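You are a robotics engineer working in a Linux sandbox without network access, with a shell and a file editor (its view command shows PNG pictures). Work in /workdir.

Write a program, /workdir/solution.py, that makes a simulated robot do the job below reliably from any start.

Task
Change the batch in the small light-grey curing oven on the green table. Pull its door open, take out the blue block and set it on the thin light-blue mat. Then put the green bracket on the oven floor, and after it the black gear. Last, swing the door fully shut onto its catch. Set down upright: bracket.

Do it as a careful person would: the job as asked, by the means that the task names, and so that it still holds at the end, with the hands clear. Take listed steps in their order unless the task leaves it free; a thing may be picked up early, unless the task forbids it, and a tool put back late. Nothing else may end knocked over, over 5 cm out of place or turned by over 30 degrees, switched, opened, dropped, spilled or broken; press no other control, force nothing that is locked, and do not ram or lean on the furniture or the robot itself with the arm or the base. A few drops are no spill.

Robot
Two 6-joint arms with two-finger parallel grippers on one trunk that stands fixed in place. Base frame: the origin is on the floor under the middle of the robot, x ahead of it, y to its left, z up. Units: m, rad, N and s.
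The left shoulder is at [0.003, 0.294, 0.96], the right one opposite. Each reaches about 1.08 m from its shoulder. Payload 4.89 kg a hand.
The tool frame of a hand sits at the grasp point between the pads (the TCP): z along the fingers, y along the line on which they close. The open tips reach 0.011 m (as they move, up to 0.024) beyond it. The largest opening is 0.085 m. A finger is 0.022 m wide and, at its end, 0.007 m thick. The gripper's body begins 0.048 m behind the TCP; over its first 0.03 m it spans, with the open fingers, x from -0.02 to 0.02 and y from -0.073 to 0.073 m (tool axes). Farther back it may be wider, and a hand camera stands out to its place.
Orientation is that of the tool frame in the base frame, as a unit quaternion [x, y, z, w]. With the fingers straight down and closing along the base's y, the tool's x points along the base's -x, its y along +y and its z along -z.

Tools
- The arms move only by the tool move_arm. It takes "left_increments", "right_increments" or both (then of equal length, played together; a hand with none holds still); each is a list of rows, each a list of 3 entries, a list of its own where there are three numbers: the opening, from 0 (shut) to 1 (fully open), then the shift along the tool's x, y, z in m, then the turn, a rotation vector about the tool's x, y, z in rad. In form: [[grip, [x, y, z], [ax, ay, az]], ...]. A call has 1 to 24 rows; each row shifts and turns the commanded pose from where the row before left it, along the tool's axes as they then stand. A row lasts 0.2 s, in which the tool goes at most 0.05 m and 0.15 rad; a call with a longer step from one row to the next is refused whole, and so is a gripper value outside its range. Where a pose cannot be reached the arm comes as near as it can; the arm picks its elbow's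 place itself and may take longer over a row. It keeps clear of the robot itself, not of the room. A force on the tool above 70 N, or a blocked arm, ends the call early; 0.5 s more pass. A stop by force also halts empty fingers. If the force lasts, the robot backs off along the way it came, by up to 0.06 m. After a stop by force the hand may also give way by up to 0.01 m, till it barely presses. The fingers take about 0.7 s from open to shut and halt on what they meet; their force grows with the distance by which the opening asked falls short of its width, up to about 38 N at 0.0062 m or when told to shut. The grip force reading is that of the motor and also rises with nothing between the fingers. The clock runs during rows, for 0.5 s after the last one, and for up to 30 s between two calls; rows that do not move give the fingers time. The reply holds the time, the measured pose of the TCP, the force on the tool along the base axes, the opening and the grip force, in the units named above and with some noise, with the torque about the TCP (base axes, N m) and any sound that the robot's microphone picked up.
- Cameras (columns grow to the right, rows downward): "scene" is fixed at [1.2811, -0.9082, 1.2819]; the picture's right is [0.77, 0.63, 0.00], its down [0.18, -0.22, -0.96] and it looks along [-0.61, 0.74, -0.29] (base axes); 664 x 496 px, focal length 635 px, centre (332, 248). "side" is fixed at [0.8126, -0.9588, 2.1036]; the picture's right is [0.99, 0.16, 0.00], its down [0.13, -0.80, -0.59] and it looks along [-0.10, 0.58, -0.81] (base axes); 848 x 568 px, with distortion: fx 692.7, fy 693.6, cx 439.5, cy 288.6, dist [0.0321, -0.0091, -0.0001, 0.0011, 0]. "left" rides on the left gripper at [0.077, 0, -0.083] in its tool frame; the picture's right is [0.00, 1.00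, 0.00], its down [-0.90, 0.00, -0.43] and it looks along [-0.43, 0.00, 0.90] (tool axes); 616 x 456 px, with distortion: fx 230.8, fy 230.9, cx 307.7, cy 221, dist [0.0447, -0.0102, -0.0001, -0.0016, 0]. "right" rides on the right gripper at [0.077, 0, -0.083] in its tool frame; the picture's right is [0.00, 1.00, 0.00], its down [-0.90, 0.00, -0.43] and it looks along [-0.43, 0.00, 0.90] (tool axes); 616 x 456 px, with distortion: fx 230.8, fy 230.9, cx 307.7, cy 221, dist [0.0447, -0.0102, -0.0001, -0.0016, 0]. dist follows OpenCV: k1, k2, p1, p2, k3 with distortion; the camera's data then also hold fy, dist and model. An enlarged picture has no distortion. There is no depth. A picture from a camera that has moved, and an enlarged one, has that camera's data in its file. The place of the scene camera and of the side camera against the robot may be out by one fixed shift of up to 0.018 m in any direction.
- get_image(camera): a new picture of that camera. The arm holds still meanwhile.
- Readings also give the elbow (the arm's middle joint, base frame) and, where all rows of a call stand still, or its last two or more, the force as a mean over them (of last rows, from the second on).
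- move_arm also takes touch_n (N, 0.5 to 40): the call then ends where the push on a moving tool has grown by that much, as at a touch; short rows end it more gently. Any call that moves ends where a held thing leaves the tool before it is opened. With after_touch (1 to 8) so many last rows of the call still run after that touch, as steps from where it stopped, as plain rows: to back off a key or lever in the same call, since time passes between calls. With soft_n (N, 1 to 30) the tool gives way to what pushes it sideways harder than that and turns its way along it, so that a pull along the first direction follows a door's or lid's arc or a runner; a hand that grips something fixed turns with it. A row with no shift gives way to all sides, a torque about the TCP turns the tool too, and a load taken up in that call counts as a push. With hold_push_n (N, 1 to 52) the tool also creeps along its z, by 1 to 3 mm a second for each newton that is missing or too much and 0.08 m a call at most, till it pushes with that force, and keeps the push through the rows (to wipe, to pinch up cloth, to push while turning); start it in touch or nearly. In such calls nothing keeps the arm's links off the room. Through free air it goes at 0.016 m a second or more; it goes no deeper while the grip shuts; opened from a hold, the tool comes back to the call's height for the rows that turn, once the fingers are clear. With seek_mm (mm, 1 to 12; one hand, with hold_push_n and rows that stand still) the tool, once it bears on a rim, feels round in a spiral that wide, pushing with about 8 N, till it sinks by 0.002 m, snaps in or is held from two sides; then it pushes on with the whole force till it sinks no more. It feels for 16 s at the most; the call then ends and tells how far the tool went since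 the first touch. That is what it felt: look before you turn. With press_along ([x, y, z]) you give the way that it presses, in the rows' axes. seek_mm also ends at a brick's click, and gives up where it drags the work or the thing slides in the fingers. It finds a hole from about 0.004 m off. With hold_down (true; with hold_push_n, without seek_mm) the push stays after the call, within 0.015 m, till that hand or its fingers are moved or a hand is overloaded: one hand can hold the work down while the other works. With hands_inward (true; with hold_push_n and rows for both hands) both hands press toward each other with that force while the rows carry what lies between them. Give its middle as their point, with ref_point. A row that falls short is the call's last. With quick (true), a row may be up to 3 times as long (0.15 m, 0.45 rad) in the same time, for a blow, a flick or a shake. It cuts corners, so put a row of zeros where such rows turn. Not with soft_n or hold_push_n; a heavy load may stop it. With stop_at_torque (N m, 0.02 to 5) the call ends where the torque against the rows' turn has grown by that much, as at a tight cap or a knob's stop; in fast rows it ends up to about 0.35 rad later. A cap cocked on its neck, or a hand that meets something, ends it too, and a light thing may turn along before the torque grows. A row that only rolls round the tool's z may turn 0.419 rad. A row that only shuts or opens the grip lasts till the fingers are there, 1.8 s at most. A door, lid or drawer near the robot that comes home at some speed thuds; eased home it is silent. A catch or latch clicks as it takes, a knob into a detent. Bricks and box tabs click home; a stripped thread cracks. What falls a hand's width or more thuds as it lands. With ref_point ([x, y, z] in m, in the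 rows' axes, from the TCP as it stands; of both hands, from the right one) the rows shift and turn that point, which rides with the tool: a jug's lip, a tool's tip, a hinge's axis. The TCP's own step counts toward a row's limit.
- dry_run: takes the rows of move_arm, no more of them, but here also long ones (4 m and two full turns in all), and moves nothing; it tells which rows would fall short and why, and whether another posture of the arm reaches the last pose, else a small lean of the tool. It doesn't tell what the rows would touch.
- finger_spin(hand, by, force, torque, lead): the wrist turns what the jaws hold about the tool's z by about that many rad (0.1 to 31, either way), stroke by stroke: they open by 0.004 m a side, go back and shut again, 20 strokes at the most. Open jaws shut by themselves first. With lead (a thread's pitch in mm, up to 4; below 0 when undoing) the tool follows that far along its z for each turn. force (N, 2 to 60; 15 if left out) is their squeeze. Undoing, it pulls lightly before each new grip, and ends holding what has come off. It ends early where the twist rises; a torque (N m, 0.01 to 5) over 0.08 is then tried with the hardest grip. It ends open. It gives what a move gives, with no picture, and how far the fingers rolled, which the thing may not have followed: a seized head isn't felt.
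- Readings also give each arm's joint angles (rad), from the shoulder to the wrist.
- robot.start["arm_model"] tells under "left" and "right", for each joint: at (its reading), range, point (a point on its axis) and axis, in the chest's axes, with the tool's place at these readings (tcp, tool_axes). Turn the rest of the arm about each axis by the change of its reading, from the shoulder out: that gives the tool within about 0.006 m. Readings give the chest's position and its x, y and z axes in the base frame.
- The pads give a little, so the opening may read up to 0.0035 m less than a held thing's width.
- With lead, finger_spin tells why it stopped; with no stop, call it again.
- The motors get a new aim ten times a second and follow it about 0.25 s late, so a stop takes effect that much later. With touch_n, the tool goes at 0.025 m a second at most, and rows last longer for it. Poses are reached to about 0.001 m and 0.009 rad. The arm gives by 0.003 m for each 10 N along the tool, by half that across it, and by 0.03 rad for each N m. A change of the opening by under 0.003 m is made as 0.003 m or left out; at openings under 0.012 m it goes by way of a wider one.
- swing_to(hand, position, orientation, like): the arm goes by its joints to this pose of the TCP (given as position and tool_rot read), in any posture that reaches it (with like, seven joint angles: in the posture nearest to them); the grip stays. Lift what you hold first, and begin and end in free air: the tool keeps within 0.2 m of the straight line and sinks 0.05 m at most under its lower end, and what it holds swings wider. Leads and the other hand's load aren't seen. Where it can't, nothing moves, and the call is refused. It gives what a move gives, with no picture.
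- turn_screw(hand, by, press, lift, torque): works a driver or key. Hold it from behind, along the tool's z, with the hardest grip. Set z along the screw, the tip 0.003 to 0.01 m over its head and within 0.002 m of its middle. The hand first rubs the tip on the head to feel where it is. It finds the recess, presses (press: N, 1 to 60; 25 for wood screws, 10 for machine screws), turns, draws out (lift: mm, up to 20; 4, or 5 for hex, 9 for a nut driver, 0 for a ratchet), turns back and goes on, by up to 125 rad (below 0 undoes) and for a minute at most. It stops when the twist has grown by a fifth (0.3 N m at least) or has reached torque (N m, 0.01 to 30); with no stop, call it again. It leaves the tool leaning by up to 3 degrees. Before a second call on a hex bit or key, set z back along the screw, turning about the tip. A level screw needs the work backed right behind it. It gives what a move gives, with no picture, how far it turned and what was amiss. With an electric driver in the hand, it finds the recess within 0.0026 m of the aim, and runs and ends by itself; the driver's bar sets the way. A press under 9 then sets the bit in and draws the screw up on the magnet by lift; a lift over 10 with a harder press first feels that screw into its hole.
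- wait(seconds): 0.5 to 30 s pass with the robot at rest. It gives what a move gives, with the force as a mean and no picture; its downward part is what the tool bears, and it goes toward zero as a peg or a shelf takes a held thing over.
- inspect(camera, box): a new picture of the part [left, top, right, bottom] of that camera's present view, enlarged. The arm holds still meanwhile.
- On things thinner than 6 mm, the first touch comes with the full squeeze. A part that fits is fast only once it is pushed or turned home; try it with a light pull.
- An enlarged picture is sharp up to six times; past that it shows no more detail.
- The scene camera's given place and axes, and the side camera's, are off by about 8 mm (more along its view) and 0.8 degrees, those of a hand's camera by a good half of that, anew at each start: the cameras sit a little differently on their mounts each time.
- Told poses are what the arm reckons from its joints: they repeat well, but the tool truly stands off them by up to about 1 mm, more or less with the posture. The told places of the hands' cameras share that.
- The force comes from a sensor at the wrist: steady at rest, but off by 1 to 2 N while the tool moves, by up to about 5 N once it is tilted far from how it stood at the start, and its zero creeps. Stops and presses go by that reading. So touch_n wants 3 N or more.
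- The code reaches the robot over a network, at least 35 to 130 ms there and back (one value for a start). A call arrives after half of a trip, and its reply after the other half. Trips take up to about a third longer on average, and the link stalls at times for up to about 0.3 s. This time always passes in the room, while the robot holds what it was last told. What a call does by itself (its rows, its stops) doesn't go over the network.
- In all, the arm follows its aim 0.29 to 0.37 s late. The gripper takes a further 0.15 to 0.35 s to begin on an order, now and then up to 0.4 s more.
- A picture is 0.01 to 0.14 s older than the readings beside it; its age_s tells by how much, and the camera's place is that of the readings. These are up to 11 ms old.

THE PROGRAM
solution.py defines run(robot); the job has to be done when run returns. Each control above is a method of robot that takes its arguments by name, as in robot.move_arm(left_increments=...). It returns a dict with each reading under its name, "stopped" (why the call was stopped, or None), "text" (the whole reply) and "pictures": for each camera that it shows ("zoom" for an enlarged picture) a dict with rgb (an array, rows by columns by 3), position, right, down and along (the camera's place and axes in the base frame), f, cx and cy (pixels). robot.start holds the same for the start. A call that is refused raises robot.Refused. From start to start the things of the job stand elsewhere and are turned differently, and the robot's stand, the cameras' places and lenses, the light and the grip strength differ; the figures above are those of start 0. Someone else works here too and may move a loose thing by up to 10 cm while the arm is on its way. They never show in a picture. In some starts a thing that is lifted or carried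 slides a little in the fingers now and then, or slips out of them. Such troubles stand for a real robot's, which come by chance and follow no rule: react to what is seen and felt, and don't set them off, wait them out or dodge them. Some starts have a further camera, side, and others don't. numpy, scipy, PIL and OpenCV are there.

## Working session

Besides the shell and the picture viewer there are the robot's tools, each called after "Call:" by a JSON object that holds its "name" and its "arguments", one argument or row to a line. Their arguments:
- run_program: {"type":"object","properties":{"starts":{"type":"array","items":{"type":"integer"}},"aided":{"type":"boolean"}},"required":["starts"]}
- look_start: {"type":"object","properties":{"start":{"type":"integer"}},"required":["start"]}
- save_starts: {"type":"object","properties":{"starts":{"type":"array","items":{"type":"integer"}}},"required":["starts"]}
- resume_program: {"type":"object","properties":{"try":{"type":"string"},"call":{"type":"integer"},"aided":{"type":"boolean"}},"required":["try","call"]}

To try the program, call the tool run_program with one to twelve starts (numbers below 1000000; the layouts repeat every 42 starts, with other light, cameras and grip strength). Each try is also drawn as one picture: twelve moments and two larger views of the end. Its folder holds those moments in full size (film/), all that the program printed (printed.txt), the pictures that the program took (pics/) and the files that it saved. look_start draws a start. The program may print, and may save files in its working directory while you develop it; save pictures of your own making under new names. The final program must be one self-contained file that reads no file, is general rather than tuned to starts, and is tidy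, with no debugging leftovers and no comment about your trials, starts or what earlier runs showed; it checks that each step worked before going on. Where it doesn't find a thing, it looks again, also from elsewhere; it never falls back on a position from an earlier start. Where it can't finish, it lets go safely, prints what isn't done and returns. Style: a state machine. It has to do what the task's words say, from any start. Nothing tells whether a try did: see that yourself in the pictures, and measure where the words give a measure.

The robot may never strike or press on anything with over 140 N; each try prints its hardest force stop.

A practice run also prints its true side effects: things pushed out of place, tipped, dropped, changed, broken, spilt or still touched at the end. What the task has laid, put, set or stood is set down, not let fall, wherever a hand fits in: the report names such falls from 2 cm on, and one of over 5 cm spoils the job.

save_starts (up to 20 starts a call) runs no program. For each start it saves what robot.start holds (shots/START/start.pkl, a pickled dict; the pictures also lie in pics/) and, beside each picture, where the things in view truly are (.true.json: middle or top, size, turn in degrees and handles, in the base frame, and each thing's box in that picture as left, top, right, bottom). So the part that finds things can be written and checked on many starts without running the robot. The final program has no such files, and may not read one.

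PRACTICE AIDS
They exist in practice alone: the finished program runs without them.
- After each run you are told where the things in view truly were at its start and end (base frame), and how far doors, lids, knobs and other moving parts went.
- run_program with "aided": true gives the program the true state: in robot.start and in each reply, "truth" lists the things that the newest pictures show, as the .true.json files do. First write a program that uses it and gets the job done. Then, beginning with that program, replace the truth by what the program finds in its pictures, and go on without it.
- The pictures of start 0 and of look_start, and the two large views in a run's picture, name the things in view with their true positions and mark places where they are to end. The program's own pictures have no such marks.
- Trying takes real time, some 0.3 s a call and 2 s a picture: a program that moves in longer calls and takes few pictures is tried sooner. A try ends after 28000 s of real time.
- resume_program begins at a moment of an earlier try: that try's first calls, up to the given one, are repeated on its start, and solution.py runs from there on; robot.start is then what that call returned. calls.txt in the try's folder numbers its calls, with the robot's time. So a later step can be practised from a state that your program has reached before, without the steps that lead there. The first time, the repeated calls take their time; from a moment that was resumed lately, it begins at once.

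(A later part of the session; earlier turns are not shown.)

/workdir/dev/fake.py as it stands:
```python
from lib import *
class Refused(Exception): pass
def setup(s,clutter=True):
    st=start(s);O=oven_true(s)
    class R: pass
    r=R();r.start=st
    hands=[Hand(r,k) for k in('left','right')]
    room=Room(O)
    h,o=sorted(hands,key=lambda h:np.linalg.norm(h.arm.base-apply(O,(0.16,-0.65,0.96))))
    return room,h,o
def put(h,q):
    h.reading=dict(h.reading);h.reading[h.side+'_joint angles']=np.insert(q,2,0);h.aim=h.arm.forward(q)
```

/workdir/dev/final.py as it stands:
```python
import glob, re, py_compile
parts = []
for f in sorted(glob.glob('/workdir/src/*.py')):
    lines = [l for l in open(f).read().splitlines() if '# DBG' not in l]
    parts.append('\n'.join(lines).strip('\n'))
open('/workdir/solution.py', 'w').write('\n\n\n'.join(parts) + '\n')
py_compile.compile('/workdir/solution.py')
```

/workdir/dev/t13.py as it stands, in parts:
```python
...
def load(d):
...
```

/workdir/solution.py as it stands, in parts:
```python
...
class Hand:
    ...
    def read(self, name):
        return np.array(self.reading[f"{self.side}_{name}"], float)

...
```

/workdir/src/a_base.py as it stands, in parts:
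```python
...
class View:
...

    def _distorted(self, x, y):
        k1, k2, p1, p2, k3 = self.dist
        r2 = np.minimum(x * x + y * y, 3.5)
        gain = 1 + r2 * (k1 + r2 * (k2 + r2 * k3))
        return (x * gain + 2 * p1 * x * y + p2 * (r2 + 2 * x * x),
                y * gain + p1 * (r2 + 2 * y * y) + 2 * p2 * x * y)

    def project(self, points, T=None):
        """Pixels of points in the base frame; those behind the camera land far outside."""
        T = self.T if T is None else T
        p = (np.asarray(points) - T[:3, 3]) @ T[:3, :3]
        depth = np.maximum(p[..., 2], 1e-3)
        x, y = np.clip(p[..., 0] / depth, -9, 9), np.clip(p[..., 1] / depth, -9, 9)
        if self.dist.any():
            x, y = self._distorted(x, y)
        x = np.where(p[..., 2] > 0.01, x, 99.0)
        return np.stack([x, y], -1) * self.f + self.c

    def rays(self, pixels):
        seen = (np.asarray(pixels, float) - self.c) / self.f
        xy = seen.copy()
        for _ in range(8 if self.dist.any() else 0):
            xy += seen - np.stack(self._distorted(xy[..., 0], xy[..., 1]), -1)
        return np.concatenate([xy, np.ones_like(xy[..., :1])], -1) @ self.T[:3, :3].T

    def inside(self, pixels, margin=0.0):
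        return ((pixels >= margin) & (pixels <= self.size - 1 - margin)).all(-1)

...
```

```bash
cd /workdir; python3 - <<'EOF'
p='/workdir/src/a_base.py'
s=open(p).read()
a=s.index('    def rays(self')
b=s.index('    def inside(self')
s=s[:a]+s[b:]
old=s[s.index('    def _distorted'):s.index('    def project')]
print(old)
open(p,'w').write(s)
EOF
python3 dev/final.py; sed -n 1,20p solution.py; sed -n 108,160p solution.py; cp solution.py dev/final_v1.py; md5sum solution.py
```

```text
    def _distorted(self, x, y):
        k1, k2, p1, p2, k3 = self.dist
        r2 = np.minimum(x * x + y * y, 3.5)
        gain = 1 + r2 * (k1 + r2 * (k2 + r2 * k3))
        return (x * gain + 2 * p1 * x * y + p2 * (r2 + 2 * x * x),
                y * gain + p1 * (r2 + 2 * y * y) + 2 * p2 * x * y)


"""Changes the batch in the curing oven.

The robot finds the oven, the mat and the loose things in its pictures. It opens the door, sets the block on the mat,
stands the bracket and then the gear on the oven's floor and shuts the door onto its catch. Each move is tried out
on a model of the room first, and each step is checked before the next begins. The states are the methods of Job.
"""

import collections
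import itertools
import math

import cv2
import numpy as np
from scipy import ndimage, optimize
from scipy.spatial.transform import Rotation

rad = math.radians
UP = np.array([0.0, 0.0, 1.0])


def through(corners, step=0.025, turn=0.12):
    """Poses on the straight ways from each corner to the next, the first corner included."""
    return np.vstack([corners[0][None]] + [between(a, b, step, turn) for a, b in zip(corners, corners[1:])])


class View:
    """A picture with the place and lens of its camera."""

    def __init__(self, picture, camera):
        self.camera = camera
        self.rgb = np.ascontiguousarray(picture["rgb"], np.uint8)
        axes = np.column_stack([picture["right"], picture["down"], picture["along"]])
        self.told = pose(Rotation.from_matrix(axes).as_matrix(), picture["position"])
        self.T = self.told
        self.f = np.array([picture["f"], picture.get("fy", picture["f"])], float)
        self.c = np.array([picture["cx"], picture["cy"]], float) - 0.5
        self.dist = np.array(picture.get("dist", np.zeros(5)), float)
        self.size = np.array(self.rgb.shape[1::-1])
        self.in_front, self.door = [], 0.0

    def _distorted(self, x, y):
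        k1, k2, p1, p2, k3 = self.dist
        r2 = np.minimum(x * x + y * y, 3.5)
        gain = 1 + r2 * (k1 + r2 * (k2 + r2 * k3))
        return (x * gain + 2 * p1 * x * y + p2 * (r2 + 2 * x * x),
                y * gain + p1 * (r2 + 2 * y * y) + 2 * p2 * x * y)

    def project(self, points, T=None):
        """Pixels of points in the base frame; those behind the camera land far outside."""
        T = self.T if T is None else T
        p = (np.asarray(points) - T[:3, 3]) @ T[:3, :3]
        depth = np.maximum(p[..., 2], 1e-3)
        x, y = np.clip(p[..., 0] / depth, -9, 9), np.clip(p[..., 1] / depth, -9, 9)
        if self.dist.any():
            x, y = self._distorted(x, y)
        x = np.where(p[..., 2] > 0.01, x, 99.0)
        return np.stack([x, y], -1) * self.f + self.c

    def inside(self, pixels, margin=0.0):
        return ((pixels >= margin) & (pixels <= self.size - 1 - margin)).all(-1)

    def grey(self):
        return cv2.cvtColor(self.rgb, cv2.COLOR_RGB2GRAY).astype(np.float32)

    def unblocked(self):
        """1 where none of the balls `in_front` (the robot) covers the picture, else 0."""
        mask = np.ones(self.rgb.shape[:2], np.float32)
        for middles, radii in self.in_front:
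            depths = (middles - self.T[:3, 3]) @ self.T[:3, 2]
            for pixel, radius, depth in zip(self.project(middles), radii, depths):
                if depth > 1.2 * radius and self.inside(pixel, -300):
                    cv2.circle(mask, pixel.round().astype(int).tolist(), int(1.1 * self.f[0] * radius / depth + 2), 0.0, -1)
        return mask
6f08dde493c95ff51c103c78cc65d340  solution.py
```

Call:
{"name": "run_program", "arguments": {
  "starts": [252,253,254,255,256,257,258,259,260,261,262,263],
  "aided": false
}}

```text
start 252: the program ran to its end; ended at 424 s after 228 calls; force stops 0; side effects: none; picture: runs/038_start252/film.png
truly, at the start (base frame, m): curing oven door middle [0.68, 0.069, 1.049], turned to 0.0 degrees (shut 0.0, open 105.0); repair mat middle [0.53, -0.1, 0.901], turned -128.0 degrees; freshly painted bracket middle [0.991, -0.514, 0.93], turned -135.0 degrees; greasy gear middle [0.77, -0.236, 0.92], turned -39.0 degrees; strap buckle middle [0.574, -0.155, 0.909], turned -120.0 degrees
truly, at the end (base frame, m): curing oven door middle [0.68, 0.069, 1.049], turned to 0.0 degrees (shut 0.0, open 105.0); powder-coated block middle [0.514, -0.077, 0.915], turned 45.0 degrees; repair mat middle [0.53, -0.1, 0.901], turned -128.0 degrees; freshly painted bracket middle [0.795, 0.099, 0.97], turned 90.0 degrees; floor of the curing oven top [0.792, 0.17, 0.94], turned -45.0 degrees; greasy gear middle [0.711, 0.16, 0.96], turned -24.0 degrees; curing oven dial middle [0.82, -0.071, 1.03], turned to -0.0 degrees (shut 0.0, open 270.0); strap buckle middle [0.574, -0.155, 0.909], turned -120.0 degrees
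truly, parts that move: curing oven door turns from 0 (shut) to 105 (open) degrees: 0 at the start, 0 to 101.9 on the way, 0 at the end; curing oven dial turns from 0 (shut) to 270 (open) degrees: -0 at the start, -0 to -0 on the way, -0 at the end; glue gun switch turns from 0 (shut) to 50 (open) degrees: -0 at the start, -0 to -0 on the way, -0 at the end; glue gun trigger slides from 0 (shut) to 3 (open) mm: -0 at the start, -0 to -0 on the way, -0 at the end; glue stick slides from 0 (shut) to 45 (open) mm: 0 at the start, 0 to 0 on the way, 0 at the end; heat gun switch turns from 0 (shut) to 50 (open) degrees: -0 at the start, -0 to -0 on the way, -0 at the end; assembly table left top drawer slides from 0 (shut) to 383 (open) mm: 0 at the start, 0 to 0 on the way, 0 at the end; assembly table left second drawer slides from 0 (shut) to 383 (open) mm: 0 at the start, 0 to 0 on the way, 0 at the end
Done: the block is on the mat, the bracket and the gear are in the oven, and its door is shut.

start 253: the program ran to its end; ended at 361 s after 203 calls; force stops 0; side effects: none; picture: runs/038_start253/film.png
truly, at the start (base frame, m): curing oven door middle [0.786, 0.104, 1.049], turned to 0.0 degrees (shut 0.0, open 105.0); repair mat middle [0.646, -0.021, 0.901], turned 48.0 degrees; freshly painted bracket middle [0.795, -0.231, 0.93], turned 57.0 degrees; floor of the curing oven top [0.898, 0.205, 0.94], turned -45.0 degrees; greasy gear middle [0.847, -0.34, 0.92], turned 148.0 degrees; strap buckle middle [0.605, 0.036, 0.909], turned 56.0 degrees; curing oven dial middle [0.926, -0.036, 1.03], turned to -0.0 degrees (shut 0.0, open 270.0)
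truly, at the end (base frame, m): curing oven door middle [0.786, 0.104, 1.049], turned to 0.0 degrees (shut 0.0, open 105.0); powder-coated block middle [0.661, -0.043, 0.915], turned 76.0 degrees; repair mat middle [0.646, -0.021, 0.901], turned 48.0 degrees; freshly painted bracket middle [0.9, 0.136, 0.97], turned 90.0 degrees; floor of the curing oven top [0.898, 0.205, 0.94], turned -45.0 degrees; greasy gear middle [0.817, 0.194, 0.96], turned 164.0 degrees; curing oven dial middle [0.926, -0.036, 1.03], turned to -0.0 degrees (shut 0.0, open 270.0); strap buckle middle [0.605, 0.036, 0.909], turned 56.0 degrees
truly, parts that move: curing oven door turns from 0 (shut) to 105 (open) degrees: 0 at the start, 0 to 101.9 on the way, 0 at the end; curing oven dial turns from 0 (shut) to 270 (open) degrees: -0 at the start, -0 to -0 on the way, -0 at the end; assembly table left top drawer slides from 0 (shut) to 383 (open) mm: 0 at the start, 0 to 0 on the way, 0 at the end; assembly table left second drawer slides from 0 (shut) to 383 (open) mm: 0 at the start, 0 to 0 on the way, 0 at the end; glue gun trigger slides from 0 (shut) to 3 (open) mm: -0 at the start, -0 to -0 on the way, -0 at the end; assembly table left third drawer slides from 0 (shut) to 383 (open) mm: 0 at the start, 0 to 0 on the way, 0 at the end; glue gun switch turns from 0 (shut) to 50 (open) degrees: -0 at the start, -0 to -0 on the way, -0 at the end; glue stick slides from 0 (shut) to 45 (open) mm: 0 at the start, 0 to 0 on the way, 0 at the end
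Done: the block is on the mat, the bracket and the gear are in the oven, and its door is shut.

start 254: the program ran to its end; ended at 399 s after 220 calls; force stops 0; side effects: none; picture: runs/038_start254/film.png
truly, at the start (base frame, m): curing oven door middle [0.609, -0.002, 1.049], turned to 0.0 degrees (shut 0.0, open 105.0); repair mat middle [0.448, -0.109, 0.901], turned 135.0 degrees; freshly painted bracket middle [0.678, -0.369, 0.93], turned 17.0 degrees; greasy gear middle [0.849, -0.183, 0.922], turned 45.0 degrees; curing oven dial middle [0.75, -0.142, 1.03], turned to -0.0 degrees (shut 0.0, open 270.0); strap buckle middle [0.389, -0.147, 0.909], turned 143.0 degrees; wooden box corner middle [0.812, -0.289, 0.935], turned -45.0 degrees
truly, at the end (base frame, m): curing oven door middle [0.609, -0.002, 1.049], turned to 0.0 degrees (shut 0.0, open 105.0); powder-coated block middle [0.428, -0.097, 0.915], turned -120.0 degrees; repair mat middle [0.448, -0.109, 0.901], turned 135.0 degrees; freshly painted bracket middle [0.652, 0.102, 0.97], turned 1.0 degrees; floor of the curing oven top [0.721, 0.099, 0.94], turned -45.0 degrees; greasy gear middle [0.678, 0.021, 0.96], turned -112.0 degrees; curing oven dial middle [0.75, -0.142, 1.03], turned to -0.0 degrees (shut 0.0, open 270.0); strap buckle middle [0.389, -0.147, 0.909], turned 143.0 degrees
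truly, parts that move: curing oven door turns from 0 (shut) to 105 (open) degrees: 0 at the start, 0 to 102.2 on the way, 0 at the end; curing oven dial turns from 0 (shut) to 270 (open) degrees: -0 at the start, -0 to -0 on the way, -0 at the end; glue gun switch turns from 0 (shut) to 50 (open) degrees: -0 at the start, -0 to -0 on the way, -0 at the end; glue gun trigger slides from 0 (shut) to 3 (open) mm: -0 at the start, -0 to -0 on the way, -0 at the end; glue stick slides from 0 (shut) to 45 (open) mm: 0 at the start, 0 to 0 on the way, 0 at the end; assembly table left top drawer slides from 0 (shut) to 383 (open) mm: 0 at the start, 0 to 0 on the way, 0 at the end; assembly table left second drawer slides from 0 (shut) to 383 (open) mm: 0 at the start, 0 to 0 on the way, 0 at the end; assembly table left third drawer slides from 0 (shut) to 383 (open) mm: 0 at the start, 0 to 0 on the way, 0 at the end
Trouble: stopped in row 7 (right hand): the held thing left the tool; the commanded pose is now the measured one
Done: the block is on the mat, the bracket and the gear are in the oven, and its door is shut.

start 255: the program ran to its end; ended at 536 s after 295 calls; force stops 0; side effects: none; picture: runs/038_start255/film.png
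truly, at the start (base frame, m): curing oven door middle [0.929, 0.318, 1.049], turned to 0.0 degrees (shut 0.0, open 105.0); powder-coated block middle [1.031, 0.293, 0.952], turned 166.0 degrees; repair mat middle [0.743, 0.267, 0.901], turned -171.0 degrees; freshly painted bracket middle [0.713, -0.097, 0.93], turned -172.0 degrees; greasy gear middle [0.664, 0.007, 0.92], turned 35.0 degrees
truly, at the end (base frame, m): curing oven door middle [0.929, 0.318, 1.049], turned to 0.0 degrees (shut 0.0, open 105.0); powder-coated block middle [0.748, 0.292, 0.915], turned -165.0 degrees; repair mat middle [0.743, 0.267, 0.901], turned -171.0 degrees; freshly painted bracket middle [1.033, 0.36, 0.97], turned -44.0 degrees; greasy gear middle [1.014, 0.285, 0.96], turned 38.0 degrees; strap buckle middle [0.739, 0.197, 0.909], turned -163.0 degrees; curing oven dial middle [0.93, 0.12, 1.03], turned to -0.0 degrees (shut 0.0, open 270.0)
truly, parts that move: curing oven door turns from 0 (shut) to 105 (open) degrees: 0 at the start, 0 to 101.5 on the way, 0 at the end; curing oven dial turns from 0 (shut) to 270 (open) degrees: -0 at the start, -0 to -0 on the way, -0 at the end; glue gun switch turns from 0 (shut) to 50 (open) degrees: -0 at the start, -0 to -0 on the way, -0 at the end; glue gun trigger slides from 0 (shut) to 3 (open) mm: -0 at the start, -0 to -0 on the way, -0 at the end; assembly table left top drawer slides from 0 (shut) to 383 (open) mm: 0 at the start, 0 to 0 on the way, 0 at the end; glue stick slides from 0 (shut) to 45 (open) mm: 0 at the start, 0 to 0 on the way, 0 at the end; assembly table left second drawer slides from 0 (shut) to 383 (open) mm: 0 at the start, 0 to 0 on the way, 0 at the end; assembly table left third drawer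 slides from 0 (shut) to 383 (open) mm: 0 at the start, 0 to 0 on the way, 0 at the end
Done: the block is on the mat, the bracket and the gear are in the oven, and its door is shut.

start 256: the program ran to its end; ended at 386 s after 212 calls; force stops 0; side effects: none; picture: runs/038_start256/film.png
truly, at the start (base frame, m): curing oven door middle [0.644, 0.034, 1.049], turned to 0.0 degrees (shut 0.0, open 105.0); repair mat middle [0.589, -0.158, 0.901], turned -117.0 degrees; freshly painted bracket middle [0.73, -0.463, 0.93], turned 143.0 degrees; greasy gear middle [0.838, -0.449, 0.92], turned -104.0 degrees; strap buckle middle [0.644, -0.203, 0.909], turned -109.0 degrees; curing oven dial middle [0.785, -0.106, 1.03], turned to -0.0 degrees (shut 0.0, open 270.0)
truly, at the end (base frame, m): curing oven door middle [0.644, 0.034, 1.049], turned to 0.0 degrees (shut 0.0, open 105.0); powder-coated block middle [0.576, -0.144, 0.915], turned -119.0 degrees; repair mat middle [0.589, -0.158, 0.901], turned -117.0 degrees; freshly painted bracket middle [0.773, 0.079, 0.97], turned 105.0 degrees; floor of the curing oven top [0.757, 0.134, 0.94], turned -45.0 degrees; greasy gear middle [0.693, 0.107, 0.96], turned -90.0 degrees; curing oven dial middle [0.785, -0.106, 1.03], turned to -0.0 degrees (shut 0.0, open 270.0); strap buckle middle [0.643, -0.203, 0.909], turned -109.0 degrees
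truly, parts that move: curing oven door turns from 0 (shut) to 105 (open) degrees: 0 at the start, 0 to 101.8 on the way, 0 at the end; curing oven dial turns from 0 (shut) to 270 (open) degrees: -0 at the start, -0 to -0 on the way, -0 at the end; glue stick slides from 0 (shut) to 45 (open) mm: 0 at the start, 0 to 0 on the way, 0 at the end; assembly table left top drawer slides from 0 (shut) to 383 (open) mm: 0 at the start, 0 to 0 on the way, 0 at the end; assembly table left second drawer slides from 0 (shut) to 383 (open) mm: 0 at the start, 0 to 0 on the way, 0 at the end; glue gun trigger slides from 0 (shut) to 3 (open) mm: -0 at the start, -0 to -0 on the way, -0 at the end
Done: the block is on the mat, the bracket and the gear are in the oven, and its door is shut.

start 257: the program ran to its end; ended at 339 s after 181 calls; force stops 0; side effects: none; picture: runs/038_start257/film.png
truly, at the start (base frame, m): curing oven door middle [0.786, 0.104, 1.049], turned to 0.0 degrees (shut 0.0, open 105.0); powder-coated block middle [0.899, 0.089, 0.952], turned -178.0 degrees; repair mat middle [0.721, -0.099, 0.901], turned 135.0 degrees; freshly painted bracket middle [0.827, -0.269, 0.93], turned 89.0 degrees; floor of the curing oven top [0.898, 0.205, 0.94], turned -45.0 degrees; greasy gear middle [0.914, -0.194, 0.92], turned -43.0 degrees; strap buckle middle [0.662, -0.137, 0.909], turned 143.0 degrees
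truly, at the end (base frame, m): curing oven door middle [0.786, 0.104, 1.049], turned to 0.0 degrees (shut 0.0, open 105.0); powder-coated block middle [0.706, -0.083, 0.915], turned 165.0 degrees; repair mat middle [0.721, -0.099, 0.901], turned 135.0 degrees; freshly painted bracket middle [0.9, 0.138, 0.97], turned 90.0 degrees; greasy gear middle [0.816, 0.195, 0.96], turned -54.0 degrees; strap buckle middle [0.662, -0.137, 0.909], turned 143.0 degrees; curing oven dial middle [0.926, -0.036, 1.03], turned to -0.0 degrees (shut 0.0, open 270.0)
truly, parts that move: curing oven door turns from 0 (shut) to 105 (open) degrees: 0 at the start, 0 to 102.6 on the way, 0 at the end; curing oven dial turns from 0 (shut) to 270 (open) degrees: -0 at the start, -0 to -0 on the way, -0 at the end; glue gun switch turns from 0 (shut) to 50 (open) degrees: -0 at the start, -0 to -0 on the way, -0 at the end; assembly table left top drawer slides from 0 (shut) to 383 (open) mm: 0 at the start, 0 to 0 on the way, 0 at the end; glue stick slides from 0 (shut) to 45 (open) mm: 0 at the start, 0 to 0 on the way, 0 at the end; assembly table left second drawer slides from 0 (shut) to 383 (open) mm: 0 at the start, 0 to 0 on the way, 0 at the end; glue gun trigger slides from 0 (shut) to 3 (open) mm: -0 at the start, -0 to -0 on the way, -0 at the end; assembly table left third drawer slides from 0 (shut) to 383 (open) mm: 0 at the start, 0 to 0 on the way, 0 at the end
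Done: the block is on the mat, the bracket and the gear are in the oven, and its door is shut.

start 258: the program ran to its end; ended at 327 s after 170 calls; force stops 0; side effects: none; picture: runs/038_start258/film.png
truly, at the start (base frame, m): curing oven door middle [0.715, 0.104, 1.049], turned to 0.0 degrees (shut 0.0, open 105.0); powder-coated block middle [0.864, 0.123, 0.952], turned -169.0 degrees; repair mat middle [0.557, -0.017, 0.901], turned 61.0 degrees; freshly painted bracket middle [0.902, -0.342, 0.93], turned 140.0 degrees; greasy gear middle [0.727, -0.201, 0.92], turned 88.0 degrees; strap buckle middle [0.504, 0.029, 0.909], turned 69.0 degrees; curing oven dial middle [0.856, -0.036, 1.03], turned to -0.0 degrees (shut 0.0, open 270.0)
truly, at the end (base frame, m): curing oven door middle [0.715, 0.104, 1.049], turned to 0.0 degrees (shut 0.0, open 105.0); powder-coated block middle [0.564, -0.019, 0.915], turned -165.0 degrees; repair mat middle [0.557, -0.017, 0.901], turned 61.0 degrees; freshly painted bracket middle [0.828, 0.138, 0.97], turned 91.0 degrees; greasy gear middle [0.746, 0.194, 0.96], turned 14.0 degrees; curing oven dial middle [0.856, -0.036, 1.03], turned to -0.0 degrees (shut 0.0, open 270.0); strap buckle middle [0.504, 0.029, 0.909], turned 69.0 degrees
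truly, parts that move: curing oven door turns from 0 (shut) to 105 (open) degrees: 0 at the start, 0 to 102.1 on the way, 0 at the end; curing oven dial turns from 0 (shut) to 270 (open) degrees: -0 at the start, -0 to -0 on the way, -0 at the end; glue stick slides from 0 (shut) to 45 (open) mm: 0 at the start, 0 to 0 on the way, 0 at the end; assembly table left top drawer slides from 0 (shut) to 383 (open) mm: 0 at the start, 0 to 0 on the way, 0 at the end; assembly table left second drawer slides from 0 (shut) to 383 (open) mm: 0 at the start, 0 to 0 on the way, 0 at the end; glue gun trigger slides from 0 (shut) to 3 (open) mm: -0 at the start, -0 to -0 on the way, -0 at the end; assembly table left third drawer slides from 0 (shut) to 383 (open) mm: 0 at the start, 0 to 0 on the way, 0 at the end; glue gun switch turns from 0 (shut) to 50 (open) degrees: -0 at the start, -0 to -0 on the way, -0 at the end
Done: the block is on the mat, the bracket and the gear are in the oven, and its door is shut.

start 259: the program ran to its end; ended at 27 s after 18 calls; force stops 0; side effects: none; picture: runs/038_start259/film.png
truly, at the start (base frame, m): curing oven door middle [0.388, -0.856, 1.049], turned to 0.0 degrees (shut 0.0, open 105.0); repair mat middle [0.296, -0.679, 0.901], turned 45.0 degrees; greasy gear middle [0.208, -0.838, 0.92], turned 111.0 degrees; strap buckle middle [0.259, -0.62, 0.909], turned 53.0 degrees
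truly, at the end (base frame, m): curing oven door middle [0.388, -0.856, 1.049], turned to 0.0 degrees (shut 0.0, open 105.0); repair mat middle [0.296, -0.679, 0.901], turned 45.0 degrees
truly, parts that move: curing oven door turns from 0 (shut) to 105 (open) degrees: 0 at the start, 0 to 0 on the way, 0 at the end
Not done: nothing was moved, as the oven, the mat, the bracket and the gear weren't all found.

start 260: the program ran to its end; ended at 380 s after 207 calls; force stops 0; side effects: none; picture: runs/038_start260/film.png
truly, at the start (base frame, m): curing oven door middle [0.786, 0.104, 1.049], turned to 0.0 degrees (shut 0.0, open 105.0); repair mat middle [0.595, 0.027, 0.901], turned 135.0 degrees; freshly painted bracket middle [0.86, -0.229, 0.93], turned 7.0 degrees; floor of the curing oven top [0.898, 0.205, 0.94], turned -45.0 degrees; greasy gear middle [0.655, -0.178, 0.92], turned -53.0 degrees; strap buckle middle [0.536, -0.011, 0.909], turned 143.0 degrees
truly, at the end (base frame, m): curing oven door middle [0.786, 0.104, 1.049], turned to 0.0 degrees (shut 0.0, open 105.0); powder-coated block middle [0.611, 0.04, 0.915], turned -119.0 degrees; repair mat middle [0.595, 0.027, 0.901], turned 135.0 degrees; freshly painted bracket middle [0.827, 0.208, 0.97], turned 1.0 degrees; floor of the curing oven top [0.898, 0.205, 0.94], turned -45.0 degrees; greasy gear middle [0.886, 0.125, 0.96], turned -82.0 degrees; curing oven dial middle [0.926, -0.036, 1.03], turned to -0.0 degrees (shut 0.0, open 270.0); strap buckle middle [0.536, -0.011, 0.909], turned 143.0 degrees
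truly, parts that move: curing oven door turns from 0 (shut) to 105 (open) degrees: 0 at the start, 0 to 102.5 on the way, 0 at the end; curing oven dial turns from 0 (shut) to 270 (open) degrees: -0 at the start, -0 to -0 on the way, -0 at the end; glue gun switch turns from 0 (shut) to 50 (open) degrees: -0 at the start, -0 to -0 on the way, -0 at the end; glue gun trigger slides from 0 (shut) to 3 (open) mm: -0 at the start, -0 to -0 on the way, -0 at the end; assembly table left top drawer slides from 0 (shut) to 383 (open) mm: 0 at the start, 0 to 0 on the way, 0 at the end; assembly table left second drawer slides from 0 (shut) to 383 (open) mm: 0 at the start, 0 to 0 on the way, 0 at the end; assembly table left third drawer slides from 0 (shut) to 383 (open) mm: 0 at the start, 0 to 0 on the way, 0 at the end; glue stick slides from 0 (shut) to 45 (open) mm: 0 at the start, 0 to 0 on the way, 0 at the end
Done: the block is on the mat, the bracket and the gear are in the oven, and its door is shut.

start 261: the program ran to its end; ended at 395 s after 209 calls; force stops 0; side effects: none; picture: runs/038_start261/film.png
truly, at the start (base frame, m): curing oven door middle [0.644, 0.034, 1.049], turned to 0.0 degrees (shut 0.0, open 105.0); repair mat middle [0.449, -0.039, 0.901], turned 135.0 degrees; freshly painted bracket middle [0.795, -0.397, 0.93], turned 41.0 degrees; greasy gear middle [0.573, -0.247, 0.92], turned 132.0 degrees; strap buckle middle [0.39, -0.077, 0.909], turned 143.0 degrees; curing oven dial middle [0.785, -0.106, 1.03], turned to -0.0 degrees (shut 0.0, open 270.0)
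truly, at the end (base frame, m): curing oven door middle [0.644, 0.034, 1.049], turned to 0.0 degrees (shut 0.0, open 105.0); powder-coated block middle [0.483, -0.038, 0.915], turned -136.0 degrees; repair mat middle [0.449, -0.039, 0.901], turned 135.0 degrees; freshly painted bracket middle [0.758, 0.066, 0.97], turned 90.0 degrees; greasy gear middle [0.675, 0.124, 0.96], turned 132.0 degrees; curing oven dial middle [0.785, -0.106, 1.03], turned to -0.0 degrees (shut 0.0, open 270.0); strap buckle middle [0.39, -0.077, 0.909], turned 143.0 degrees; wooden box corner middle [0.813, -0.219, 0.935], turned -45.0 degrees
truly, parts that move: curing oven door turns from 0 (shut) to 105 (open) degrees: 0 at the start, 0 to 101.3 on the way, 0 at the end; curing oven dial turns from 0 (shut) to 270 (open) degrees: -0 at the start, -0 to -0 on the way, -0 at the end; glue gun switch turns from 0 (shut) to 50 (open) degrees: -0 at the start, -0 to -0 on the way, -0 at the end; glue stick slides from 0 (shut) to 45 (open) mm: 0 at the start, 0 to 0 on the way, 0 at the end; assembly table left top drawer slides from 0 (shut) to 383 (open) mm: 0 at the start, 0 to 0 on the way, 0 at the end; assembly table left second drawer slides from 0 (shut) to 383 (open) mm: 0 at the start, 0 to 0 on the way, 0 at the end; glue gun trigger slides from 0 (shut) to 3 (open) mm: -0 at the start, -0 to -0 on the way, -0 at the end; assembly table left third drawer slides from 0 (shut) to 383 (open) mm: 0 at the start, 0 to 0 on the way, 0 at the end
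Done: the block is on the mat, the bracket and the gear are in the oven, and its door is shut.

start 262: the program ran to its end; ended at 341 s after 187 calls; force stops 0; side effects: none; picture: runs/038_start262/film.png
truly, at the start (base frame, m): curing oven door middle [0.786, 0.104, 1.049], turned to 0.0 degrees (shut 0.0, open 105.0); repair mat middle [0.653, -0.028, 0.901], turned 60.0 degrees; freshly painted bracket middle [0.893, -0.384, 0.93], turned 70.0 degrees; greasy gear middle [0.789, -0.289, 0.92], turned -53.0 degrees; strap buckle middle [0.6, 0.02, 0.909], turned 68.0 degrees
truly, at the end (base frame, m): curing oven door middle [0.786, 0.104, 1.049], turned to 0.0 degrees (shut 0.0, open 105.0); powder-coated block middle [0.668, -0.051, 0.915], turned 76.0 degrees; repair mat middle [0.653, -0.028, 0.901], turned 60.0 degrees; freshly painted bracket middle [0.903, 0.136, 0.97], turned 90.0 degrees; greasy gear middle [0.815, 0.196, 0.96], turned -68.0 degrees; curing oven dial middle [0.926, -0.036, 1.03], turned to -0.0 degrees (shut 0.0, open 270.0); strap buckle middle [0.6, 0.02, 0.909], turned 68.0 degrees
truly, parts that move: curing oven door turns from 0 (shut) to 105 (open) degrees: 0 at the start, 0 to 101.8 on the way, 0 at the end; curing oven dial turns from 0 (shut) to 270 (open) degrees: -0 at the start, -0 to -0 on the way, -0 at the end; assembly table left top drawer slides from 0 (shut) to 383 (open) mm: 0 at the start, 0 to 0 on the way, 0 at the end; assembly table left second drawer slides from 0 (shut) to 383 (open) mm: 0 at the start, 0 to 0 on the way, 0 at the end; glue gun trigger slides from 0 (shut) to 3 (open) mm: -0 at the start, -0 to -0 on the way, -0 at the end; assembly table left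 third drawer slides from 0 (shut) to 383 (open) mm: 0 at the start, 0 to 0 on the way, 0 at the end; glue gun switch turns from 0 (shut) to 50 (open) degrees: -0 at the start, -0 to -0 on the way, -0 at the end
Done: the block is on the mat, the bracket and the gear are in the oven, and its door is shut.

start 263: the program ran to its end; ended at 397 s after 222 calls; force stops 0; side effects: none; picture: runs/038_start263/film.png
truly, at the start (base frame, m): curing oven door middle [0.68, -0.002, 1.049], turned to 0.0 degrees (shut 0.0, open 105.0); repair mat middle [0.559, -0.196, 0.901], turned -134.0 degrees; freshly painted bracket middle [0.963, -0.589, 0.93], turned -30.0 degrees; greasy gear middle [0.842, -0.258, 0.92], turned -88.0 degrees; strap buckle middle [0.598, -0.255, 0.909], turned -126.0 degrees; curing oven dial middle [0.82, -0.142, 1.03], turned to -0.0 degrees (shut 0.0, open 270.0)
truly, at the end (base frame, m): curing oven door middle [0.68, -0.002, 1.049], turned to 0.0 degrees (shut 0.0, open 105.0); powder-coated block middle [0.54, -0.213, 0.915], turned 15.0 degrees; repair mat middle [0.559, -0.196, 0.901], turned -134.0 degrees; freshly painted bracket middle [0.724, 0.101, 0.97], turned 0.0 degrees; floor of the curing oven top [0.792, 0.099, 0.94], turned -45.0 degrees; curing oven dial middle [0.82, -0.142, 1.03], turned to -0.0 degrees (shut 0.0, open 270.0); strap buckle middle [0.598, -0.255, 0.909], turned -126.0 degrees
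truly, parts that move: curing oven door turns from 0 (shut) to 105 (open) degrees: 0 at the start, 0 to 101.7 on the way, 0 at the end; curing oven dial turns from 0 (shut) to 270 (open) degrees: -0 at the start, -0 to -0 on the way, -0 at the end; assembly table left top drawer slides from 0 (shut) to 383 (open) mm: 0 at the start, 0 to 0 on the way, 0 at the end; assembly table left second drawer slides from 0 (shut) to 383 (open) mm: 0 at the start, 0 to 0 on the way, 0 at the end; glue gun trigger slides from 0 (shut) to 3 (open) mm: -0 at the start, -0 to -0 on the way, -0 at the end; assembly table left third drawer slides from 0 (shut) to 383 (open) mm: 0 at the start, 0 to 0 on the way, 0 at the end
Done: the block is on the mat, the bracket and the gear are in the oven, and its door is shut.
```

```bash
cd /workdir; ls runs/038_start259 runs/038_start259/pics; cat runs/038_start259/printed.txt; head -30 runs/038_start259/calls.txt; ls shots | tr '\n' ' '
```

```text
runs/038_start259:
calls.txt
film
film.png
pics
printed.txt
solution.py

runs/038_start259/pics:
000_left.json
000_left.png
000_right.json
000_right.png
000_scene.json
000_scene.png
003_left.json
003_left.png
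007_right.json
007_right.png
011_left.json
011_left.png
014_right.json
014_right.png
018_left.json
018_left.png
022_right.json
022_right.png
Not done: nothing was moved, as the oven, the mat, the bracket and the gear weren't all found.
1 3.8 s move_arm
2 4.8 s wait
3 5.0 s get_image
4 7.3 s move_arm
5 8.4 s wait
6 8.5 s get_image
7 12.0 s move_arm
8 13.1 s wait
9 13.2 s get_image
10 15.6 s move_arm
11 16.6 s wait
12 16.7 s get_image
13 21.4 s move_arm
14 22.5 s wait
15 22.6 s get_image
16 25.8 s move_arm
17 26.8 s wait
18 26.9 s get_image
0 1 10 100 102 103 105 11 118 12 122 123 127 13 14 15 16 17 18 19 2 20 21 22 23 24 25 26 27 28 29 3 30 31 32 33 34 35 36 37 38 39 4 40 41 42 43 44 45 46 47 48 49 5 50 51 52 53 54 55 56 57 58 59 6 60 61 63 68 7 70 72 74 76 77 78 8 80 81 85 86 9 92 93 96 98 
```

View /workdir/runs/038_start259/film.png

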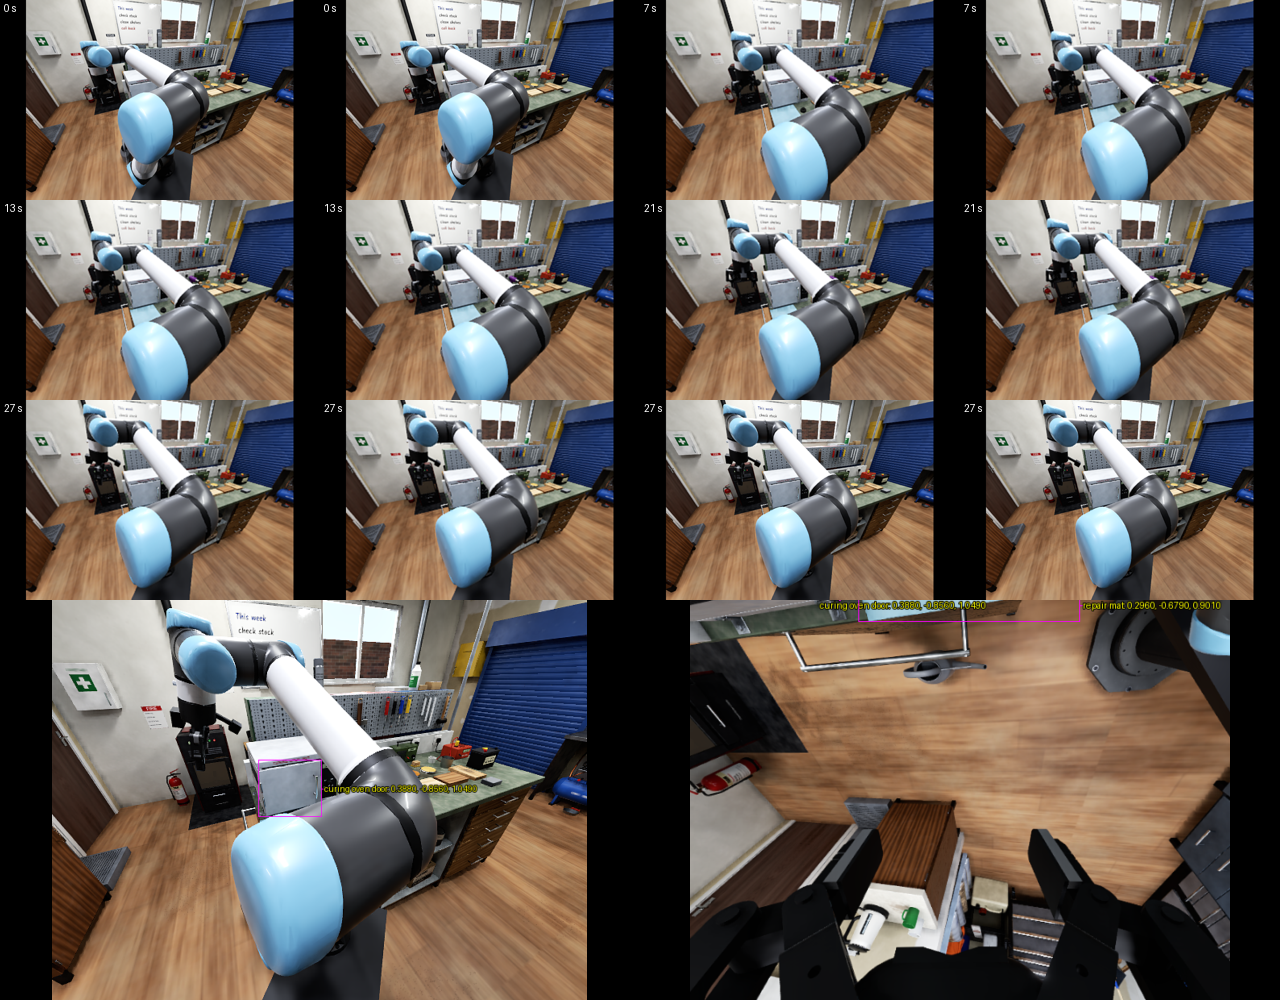

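```bash
cd /workdir; cat dev/layouts.py | head -40; python3 - <<'EOF'
import json,glob,pickle,re
import numpy as np
rows=[]
for d in glob.glob('shots/*'):
    n=int(d.split('/')[1])
    door=None
    for f in glob.glob(d+'/pics/*.true.json'):
        t=json.load(open(f))
        t=t if isinstance(t,list) else t.get('things',t)
        for x in t:
            if 'door' in x.get('name',''): door=x
    sc=json.load(open(glob.glob(d+'/pics/*scene.json')[0]))
    rows.append((n%42,n,door and (door.get('middle') or door.get('centre')), np.round(sc['position'],2).tolist(), len(glob.glob(d+'/pics/*side.png'))))
for r in sorted(rows): print(r)
EOF
```

```text
from lib import *
NAMES={'block':'powder-coated block','bracket':'freshly painted bracket','gear':'greasy gear','mat':'repair mat','strap':'strap buckle'}
def layout(l):
    "true poses in the oven frame (x,y,yaw deg)"
    out={}
    for s in ALL:
        if s%42!=l: continue
        T=truth(s);O=oven_true(s)
        for n,t in T.items():
            if 'yaw' not in t or 'centre' not in t or n in out: continue
            p=apply(np.linalg.inv(O),t['centre'])
            out[n]=(round(float(p[0]),3),round(float(p[1]),3),round(float(wrap(rad(t['yaw'])-yaw_of(O))*180/np.pi)),t['size'],t['foot_top_z'])
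    return out
from fake import *
EXTRA={1:'014_start43',21:'014_start63',38:'014_start80'}
def room_of(l,door=99):
    room,h,o=setup(l);L=layout(l)
    def P_(n,z): x,y,a=L[n][:3];return room.oven@flat_pose(x,y,z,rad(a))
    room.block.T=tpose(all_truth(run_views(EXTRA[l]))[TN['block']]) if l in EXTRA else P_(TN['block'],FLOOR_Z)
    room.bracket.T=P_(TN['bracket'],TABLE_Z);room.gear.T=P_(TN['gear'],TABLE_Z);room.mat=P_(TN['mat'],MAT_Z)
    cells=np.insert(Clutter.cells(),2,.9,-1);H=np.zeros(cells.shape[:2])
    def box(T,a,b,z):
        p=apply(np.linalg.inv(T),cells);H[(abs(p[...,0])<a)&(abs(p[...,1])<b)]=z
    I=lambda x,y:flat_pose(x,y,0,0)
    box(I(.78,-.065),.07,.026,.06);box(I(.61,.2),.035,.075,.06);box(I(.61,.22),.025,.05,.2);box(I(.87,.2),.04,.075,.2);box(I(.96,-.07),.06,.07,.11)
    if TN['wood'] in L: box(I(*L[TN['wood']][:2]),.062,.046,.09)
    if TN['strap'] in L: x,y,a=L[TN['strap']][:3];box(flat_pose(x,y,0,rad(a)),.063,.011,.017)
    room.clutter=Clutter(room.oven,H);room.door=rad(door)
    h.arm.spare(room.table_top(),h.joints()[0]);put(o,Planner(room,o,h).parking())
    return room,Planner(room,h,o)
(0, 0, [0.68, 0.069, 1.049], [1.28, -0.91, 1.28], 1)
(0, 42, [0.68, 0.069, 1.049], [0.61, -0.44, 2.0], 0)
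(1, 1, [0.786, 0.104, 1.049], [0.76, -2.09, 1.45], 1)
(1, 43, [0.786, 0.104, 1.049], [0.86, -1.2, 1.29], 1)
(1, 85, [0.786, 0.104, 1.049], [0.02, -0.01, 1.51], 0)
(1, 127, [0.786, 0.104, 1.049], [0.88, -2.01, 1.71], 1)
(2, 2, [0.609, -0.002, 1.049], [0.02, -0.81, 1.25], 1)
(2, 44, [0.609, -0.002, 1.049], [0.14, -0.83, 1.42], 1)
(2, 86, [0.609, -0.002, 1.049], [0.05, -0.78, 1.44], 1)
(3, 3, [0.929, 0.318, 1.049], [0.77, 0.48, 1.96], 1)
(3, 45, [0.929, 0.318, 1.049], [0.8, -0.68, 1.38], 1)
(4, 4, [0.644, 0.034, 1.049], [0.73, -1.36, 1.5], 1)
(4, 46, [0.644, 0.034, 1.049], [0.72, -1.69, 1.76], 1)
(5, 5, [0.786, 0.104, 1.049], [0.82, -1.94, 1.82], 1)
(5, 47, [0.786, 0.104, 1.049], [0.87, -0.45, 2.19], 0)
(6, 6, [0.715, 0.104, 1.049], [1.29, -1.54, 1.6], 1)
(6, 48, [0.715, 0.104, 1.049], [0.81, -1.25, 1.54], 0)
(7, 7, [0.388, -0.856, 1.049], [-0.93, -0.51, 1.55], 1)
(7, 49, [0.388, -0.856, 1.049], [-0.61, -0.6, 1.27], 1)
(8, 8, [0.786, 0.104, 1.049], [0.26, -0.63, 1.38], 1)
(8, 50, [0.786, 0.104, 1.049], [0.03, 0.01, 1.51], 0)
(8, 92, [0.786, 0.104, 1.049], [0.54, -0.79, 1.33], 1)
(9, 9, [0.644, 0.034, 1.049], [0.85, -0.92, 1.47], 1)
(9, 51, [0.644, 0.034, 1.049], [0.3, -1.32, 1.32], 1)
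(9, 93, [0.644, 0.034, 1.049], [0.86, -0.97, 1.28], 1)
(10, 10, [0.786, 0.104, 1.049], [0.87, -0.89, 1.3], 1)
(10, 52, [0.786, 0.104, 1.049], [1.1, -1.5, 1.74], 1)
(11, 11, [0.68, -0.002, 1.049], [1.15, -1.41, 1.4], 1)
(11, 53, [0.68, -0.002, 1.049], [1.25, -1.75, 1.78], 1)
(12, 12, [0.458, -0.927, 1.049], [-0.93, -1.03, 1.69], 0)
(12, 54, [0.458, -0.927, 1.049], [-0.6, -0.3, 1.55], 1)
(12, 96, [0.458, -0.927, 1.049], [-0.6, -0.34, 1.51], 1)
(13, 13, [0.715, 0.034, 1.049], [0.69, -1.1, 1.43], 1)
(13, 55, [0.715, 0.034, 1.049], [0.97, -1.07, 1.43], 1)
(14, 14, [0.574, 0.812, 1.049], [0.75, -0.39, 1.25], 1)
(14, 56, [0.574, 0.812, 1.049], [-0.48, 1.25, 1.56], 1)
(14, 98, [0.574, 0.812, 1.049], [0.82, -0.31, 1.47], 1)
(15, 15, [0.715, 0.034, 1.049], [0.44, -0.75, 1.84], 0)
(15, 57, [0.715, 0.034, 1.049], [0.22, -1.76, 1.48], 1)
(16, 16, [0.432, 0.882, 1.049], [-0.49, 0.44, 1.51], 1)
(16, 58, [0.432, 0.882, 1.049], [-0.52, 0.45, 1.32], 1)
(16, 100, [0.432, 0.882, 1.049], [-0.54, 0.56, 1.31], 1)
(17, 17, [0.68, -0.002, 1.049], [0.77, -1.03, 1.3], 1)
(17, 59, [0.68, -0.002, 1.049], [0.46, -1.0, 1.39], 1)
(18, 18, [0.68, 0.069, 1.049], [0.08, -1.18, 1.42], 1)
(18, 60, [0.68, 0.069, 1.049], [0.37, -1.3, 1.33], 1)
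(18, 102, [0.68, 0.069, 1.049], [0.76, -0.98, 1.27], 1)
(19, 19, [0.644, 0.034, 1.049], [0.74, -2.15, 1.9], 1)
(19, 61, [0.644, 0.034, 1.049], [0.99, -1.27, 1.55], 1)
(19, 103, [0.644, 0.034, 1.049], [0.86, -1.76, 1.35], 1)
(20, 20, [0.644, 0.034, 1.049], [0.46, -1.26, 1.5], 1)
(21, 21, [0.929, 0.218, 1.049], [0.46, -0.7, 1.28], 1)
(21, 63, [0.929, 0.218, 1.049], [0.7, 0.98, 1.34], 1)
(21, 105, [0.929, 0.218, 1.049], [0.83, -0.73, 1.36], 1)
(22, 22, [0.715, 0.034, 1.049], [0.7, -2.57, 1.8], 1)
(23, 23, [0.715, 0.104, 1.049], [0.96, -0.8, 1.36], 0)
(24, 24, [0.644, -0.037, 1.049], [0.79, -1.0, 1.45], 1)
(25, 25, [0.786, 0.034, 1.049], [0.59, -0.95, 1.37], 1)
(26, 26, [0.929, 0.218, 1.049], [0.82, 0.37, 1.96], 1)
(26, 68, [0.929, 0.218, 1.049], [0.62, -0.76, 1.23], 1)
(27, 27, [0.644, 0.034, 1.049], [0.84, -1.03, 1.28], 1)
(28, 28, [0.929, 0.418, 1.049], [0.03, 0.76, 1.27], 1)
(28, 70, [0.929, 0.418, 1.049], [0.48, -0.8, 1.82], 1)
(29, 29, [0.786, 0.034, 1.049], [0.98, -1.07, 1.52], 1)
(30, 30, [0.786, 0.034, 1.049], [0.6, -0.96, 1.27], 1)
(30, 72, [0.786, 0.034, 1.049], [0.87, -0.94, 1.38], 0)
(31, 31, [0.644, 0.034, 1.049], [0.46, -0.93, 1.42], 1)
(32, 32, [0.879, 0.568, 1.049], [-0.02, 0.87, 1.43], 1)
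(32, 74, [0.879, 0.568, 1.049], [-0.16, 1.3, 1.36], 1)
(33, 33, [0.644, 0.034, 1.049], [0.46, -0.95, 1.44], 1)
(34, 34, [0.679, -0.432, 1.049], [-0.99, -1.77, 1.85], 1)
(34, 76, [0.679, -0.432, 1.049], [0.04, -0.91, 1.7], 0)
(34, 118, [0.679, -0.432, 1.049], [-0.01, -0.07, 1.5], 0)
(35, 35, [0.929, 0.318, 1.049], [0.12, 0.79, 1.43], 1)
(35, 77, [0.929, 0.318, 1.049], [-0.01, 0.69, 1.27], 1)
(36, 36, [0.574, 0.882, 1.049], [0.67, -0.2, 1.73], 0)
(36, 78, [0.574, 0.882, 1.049], [0.67, -0.5, 1.93], 0)
(37, 37, [0.786, -0.037, 1.049], [0.82, -1.41, 1.45], 1)
(38, 38, [0.929, 0.318, 1.049], [0.56, -0.18, 2.0], 1)
(38, 80, [0.929, 0.318, 1.049], [0.03, 0.71, 1.29], 1)
(38, 122, [0.929, 0.318, 1.049], [0.11, 0.81, 1.29], 1)
(39, 39, [0.503, 0.882, 1.049], [0.82, -0.33, 1.34], 1)
(39, 81, [0.503, 0.882, 1.049], [0.9, -0.28, 1.43], 1)
(39, 123, [0.503, 0.882, 1.049], [1.01, -0.62, 1.4], 1)
(40, 40, [0.786, 0.104, 1.049], [0.82, -0.89, 1.35], 1)
(41, 41, [0.715, 0.104, 1.049], [1.37, -2.6, 1.64], 1)
```

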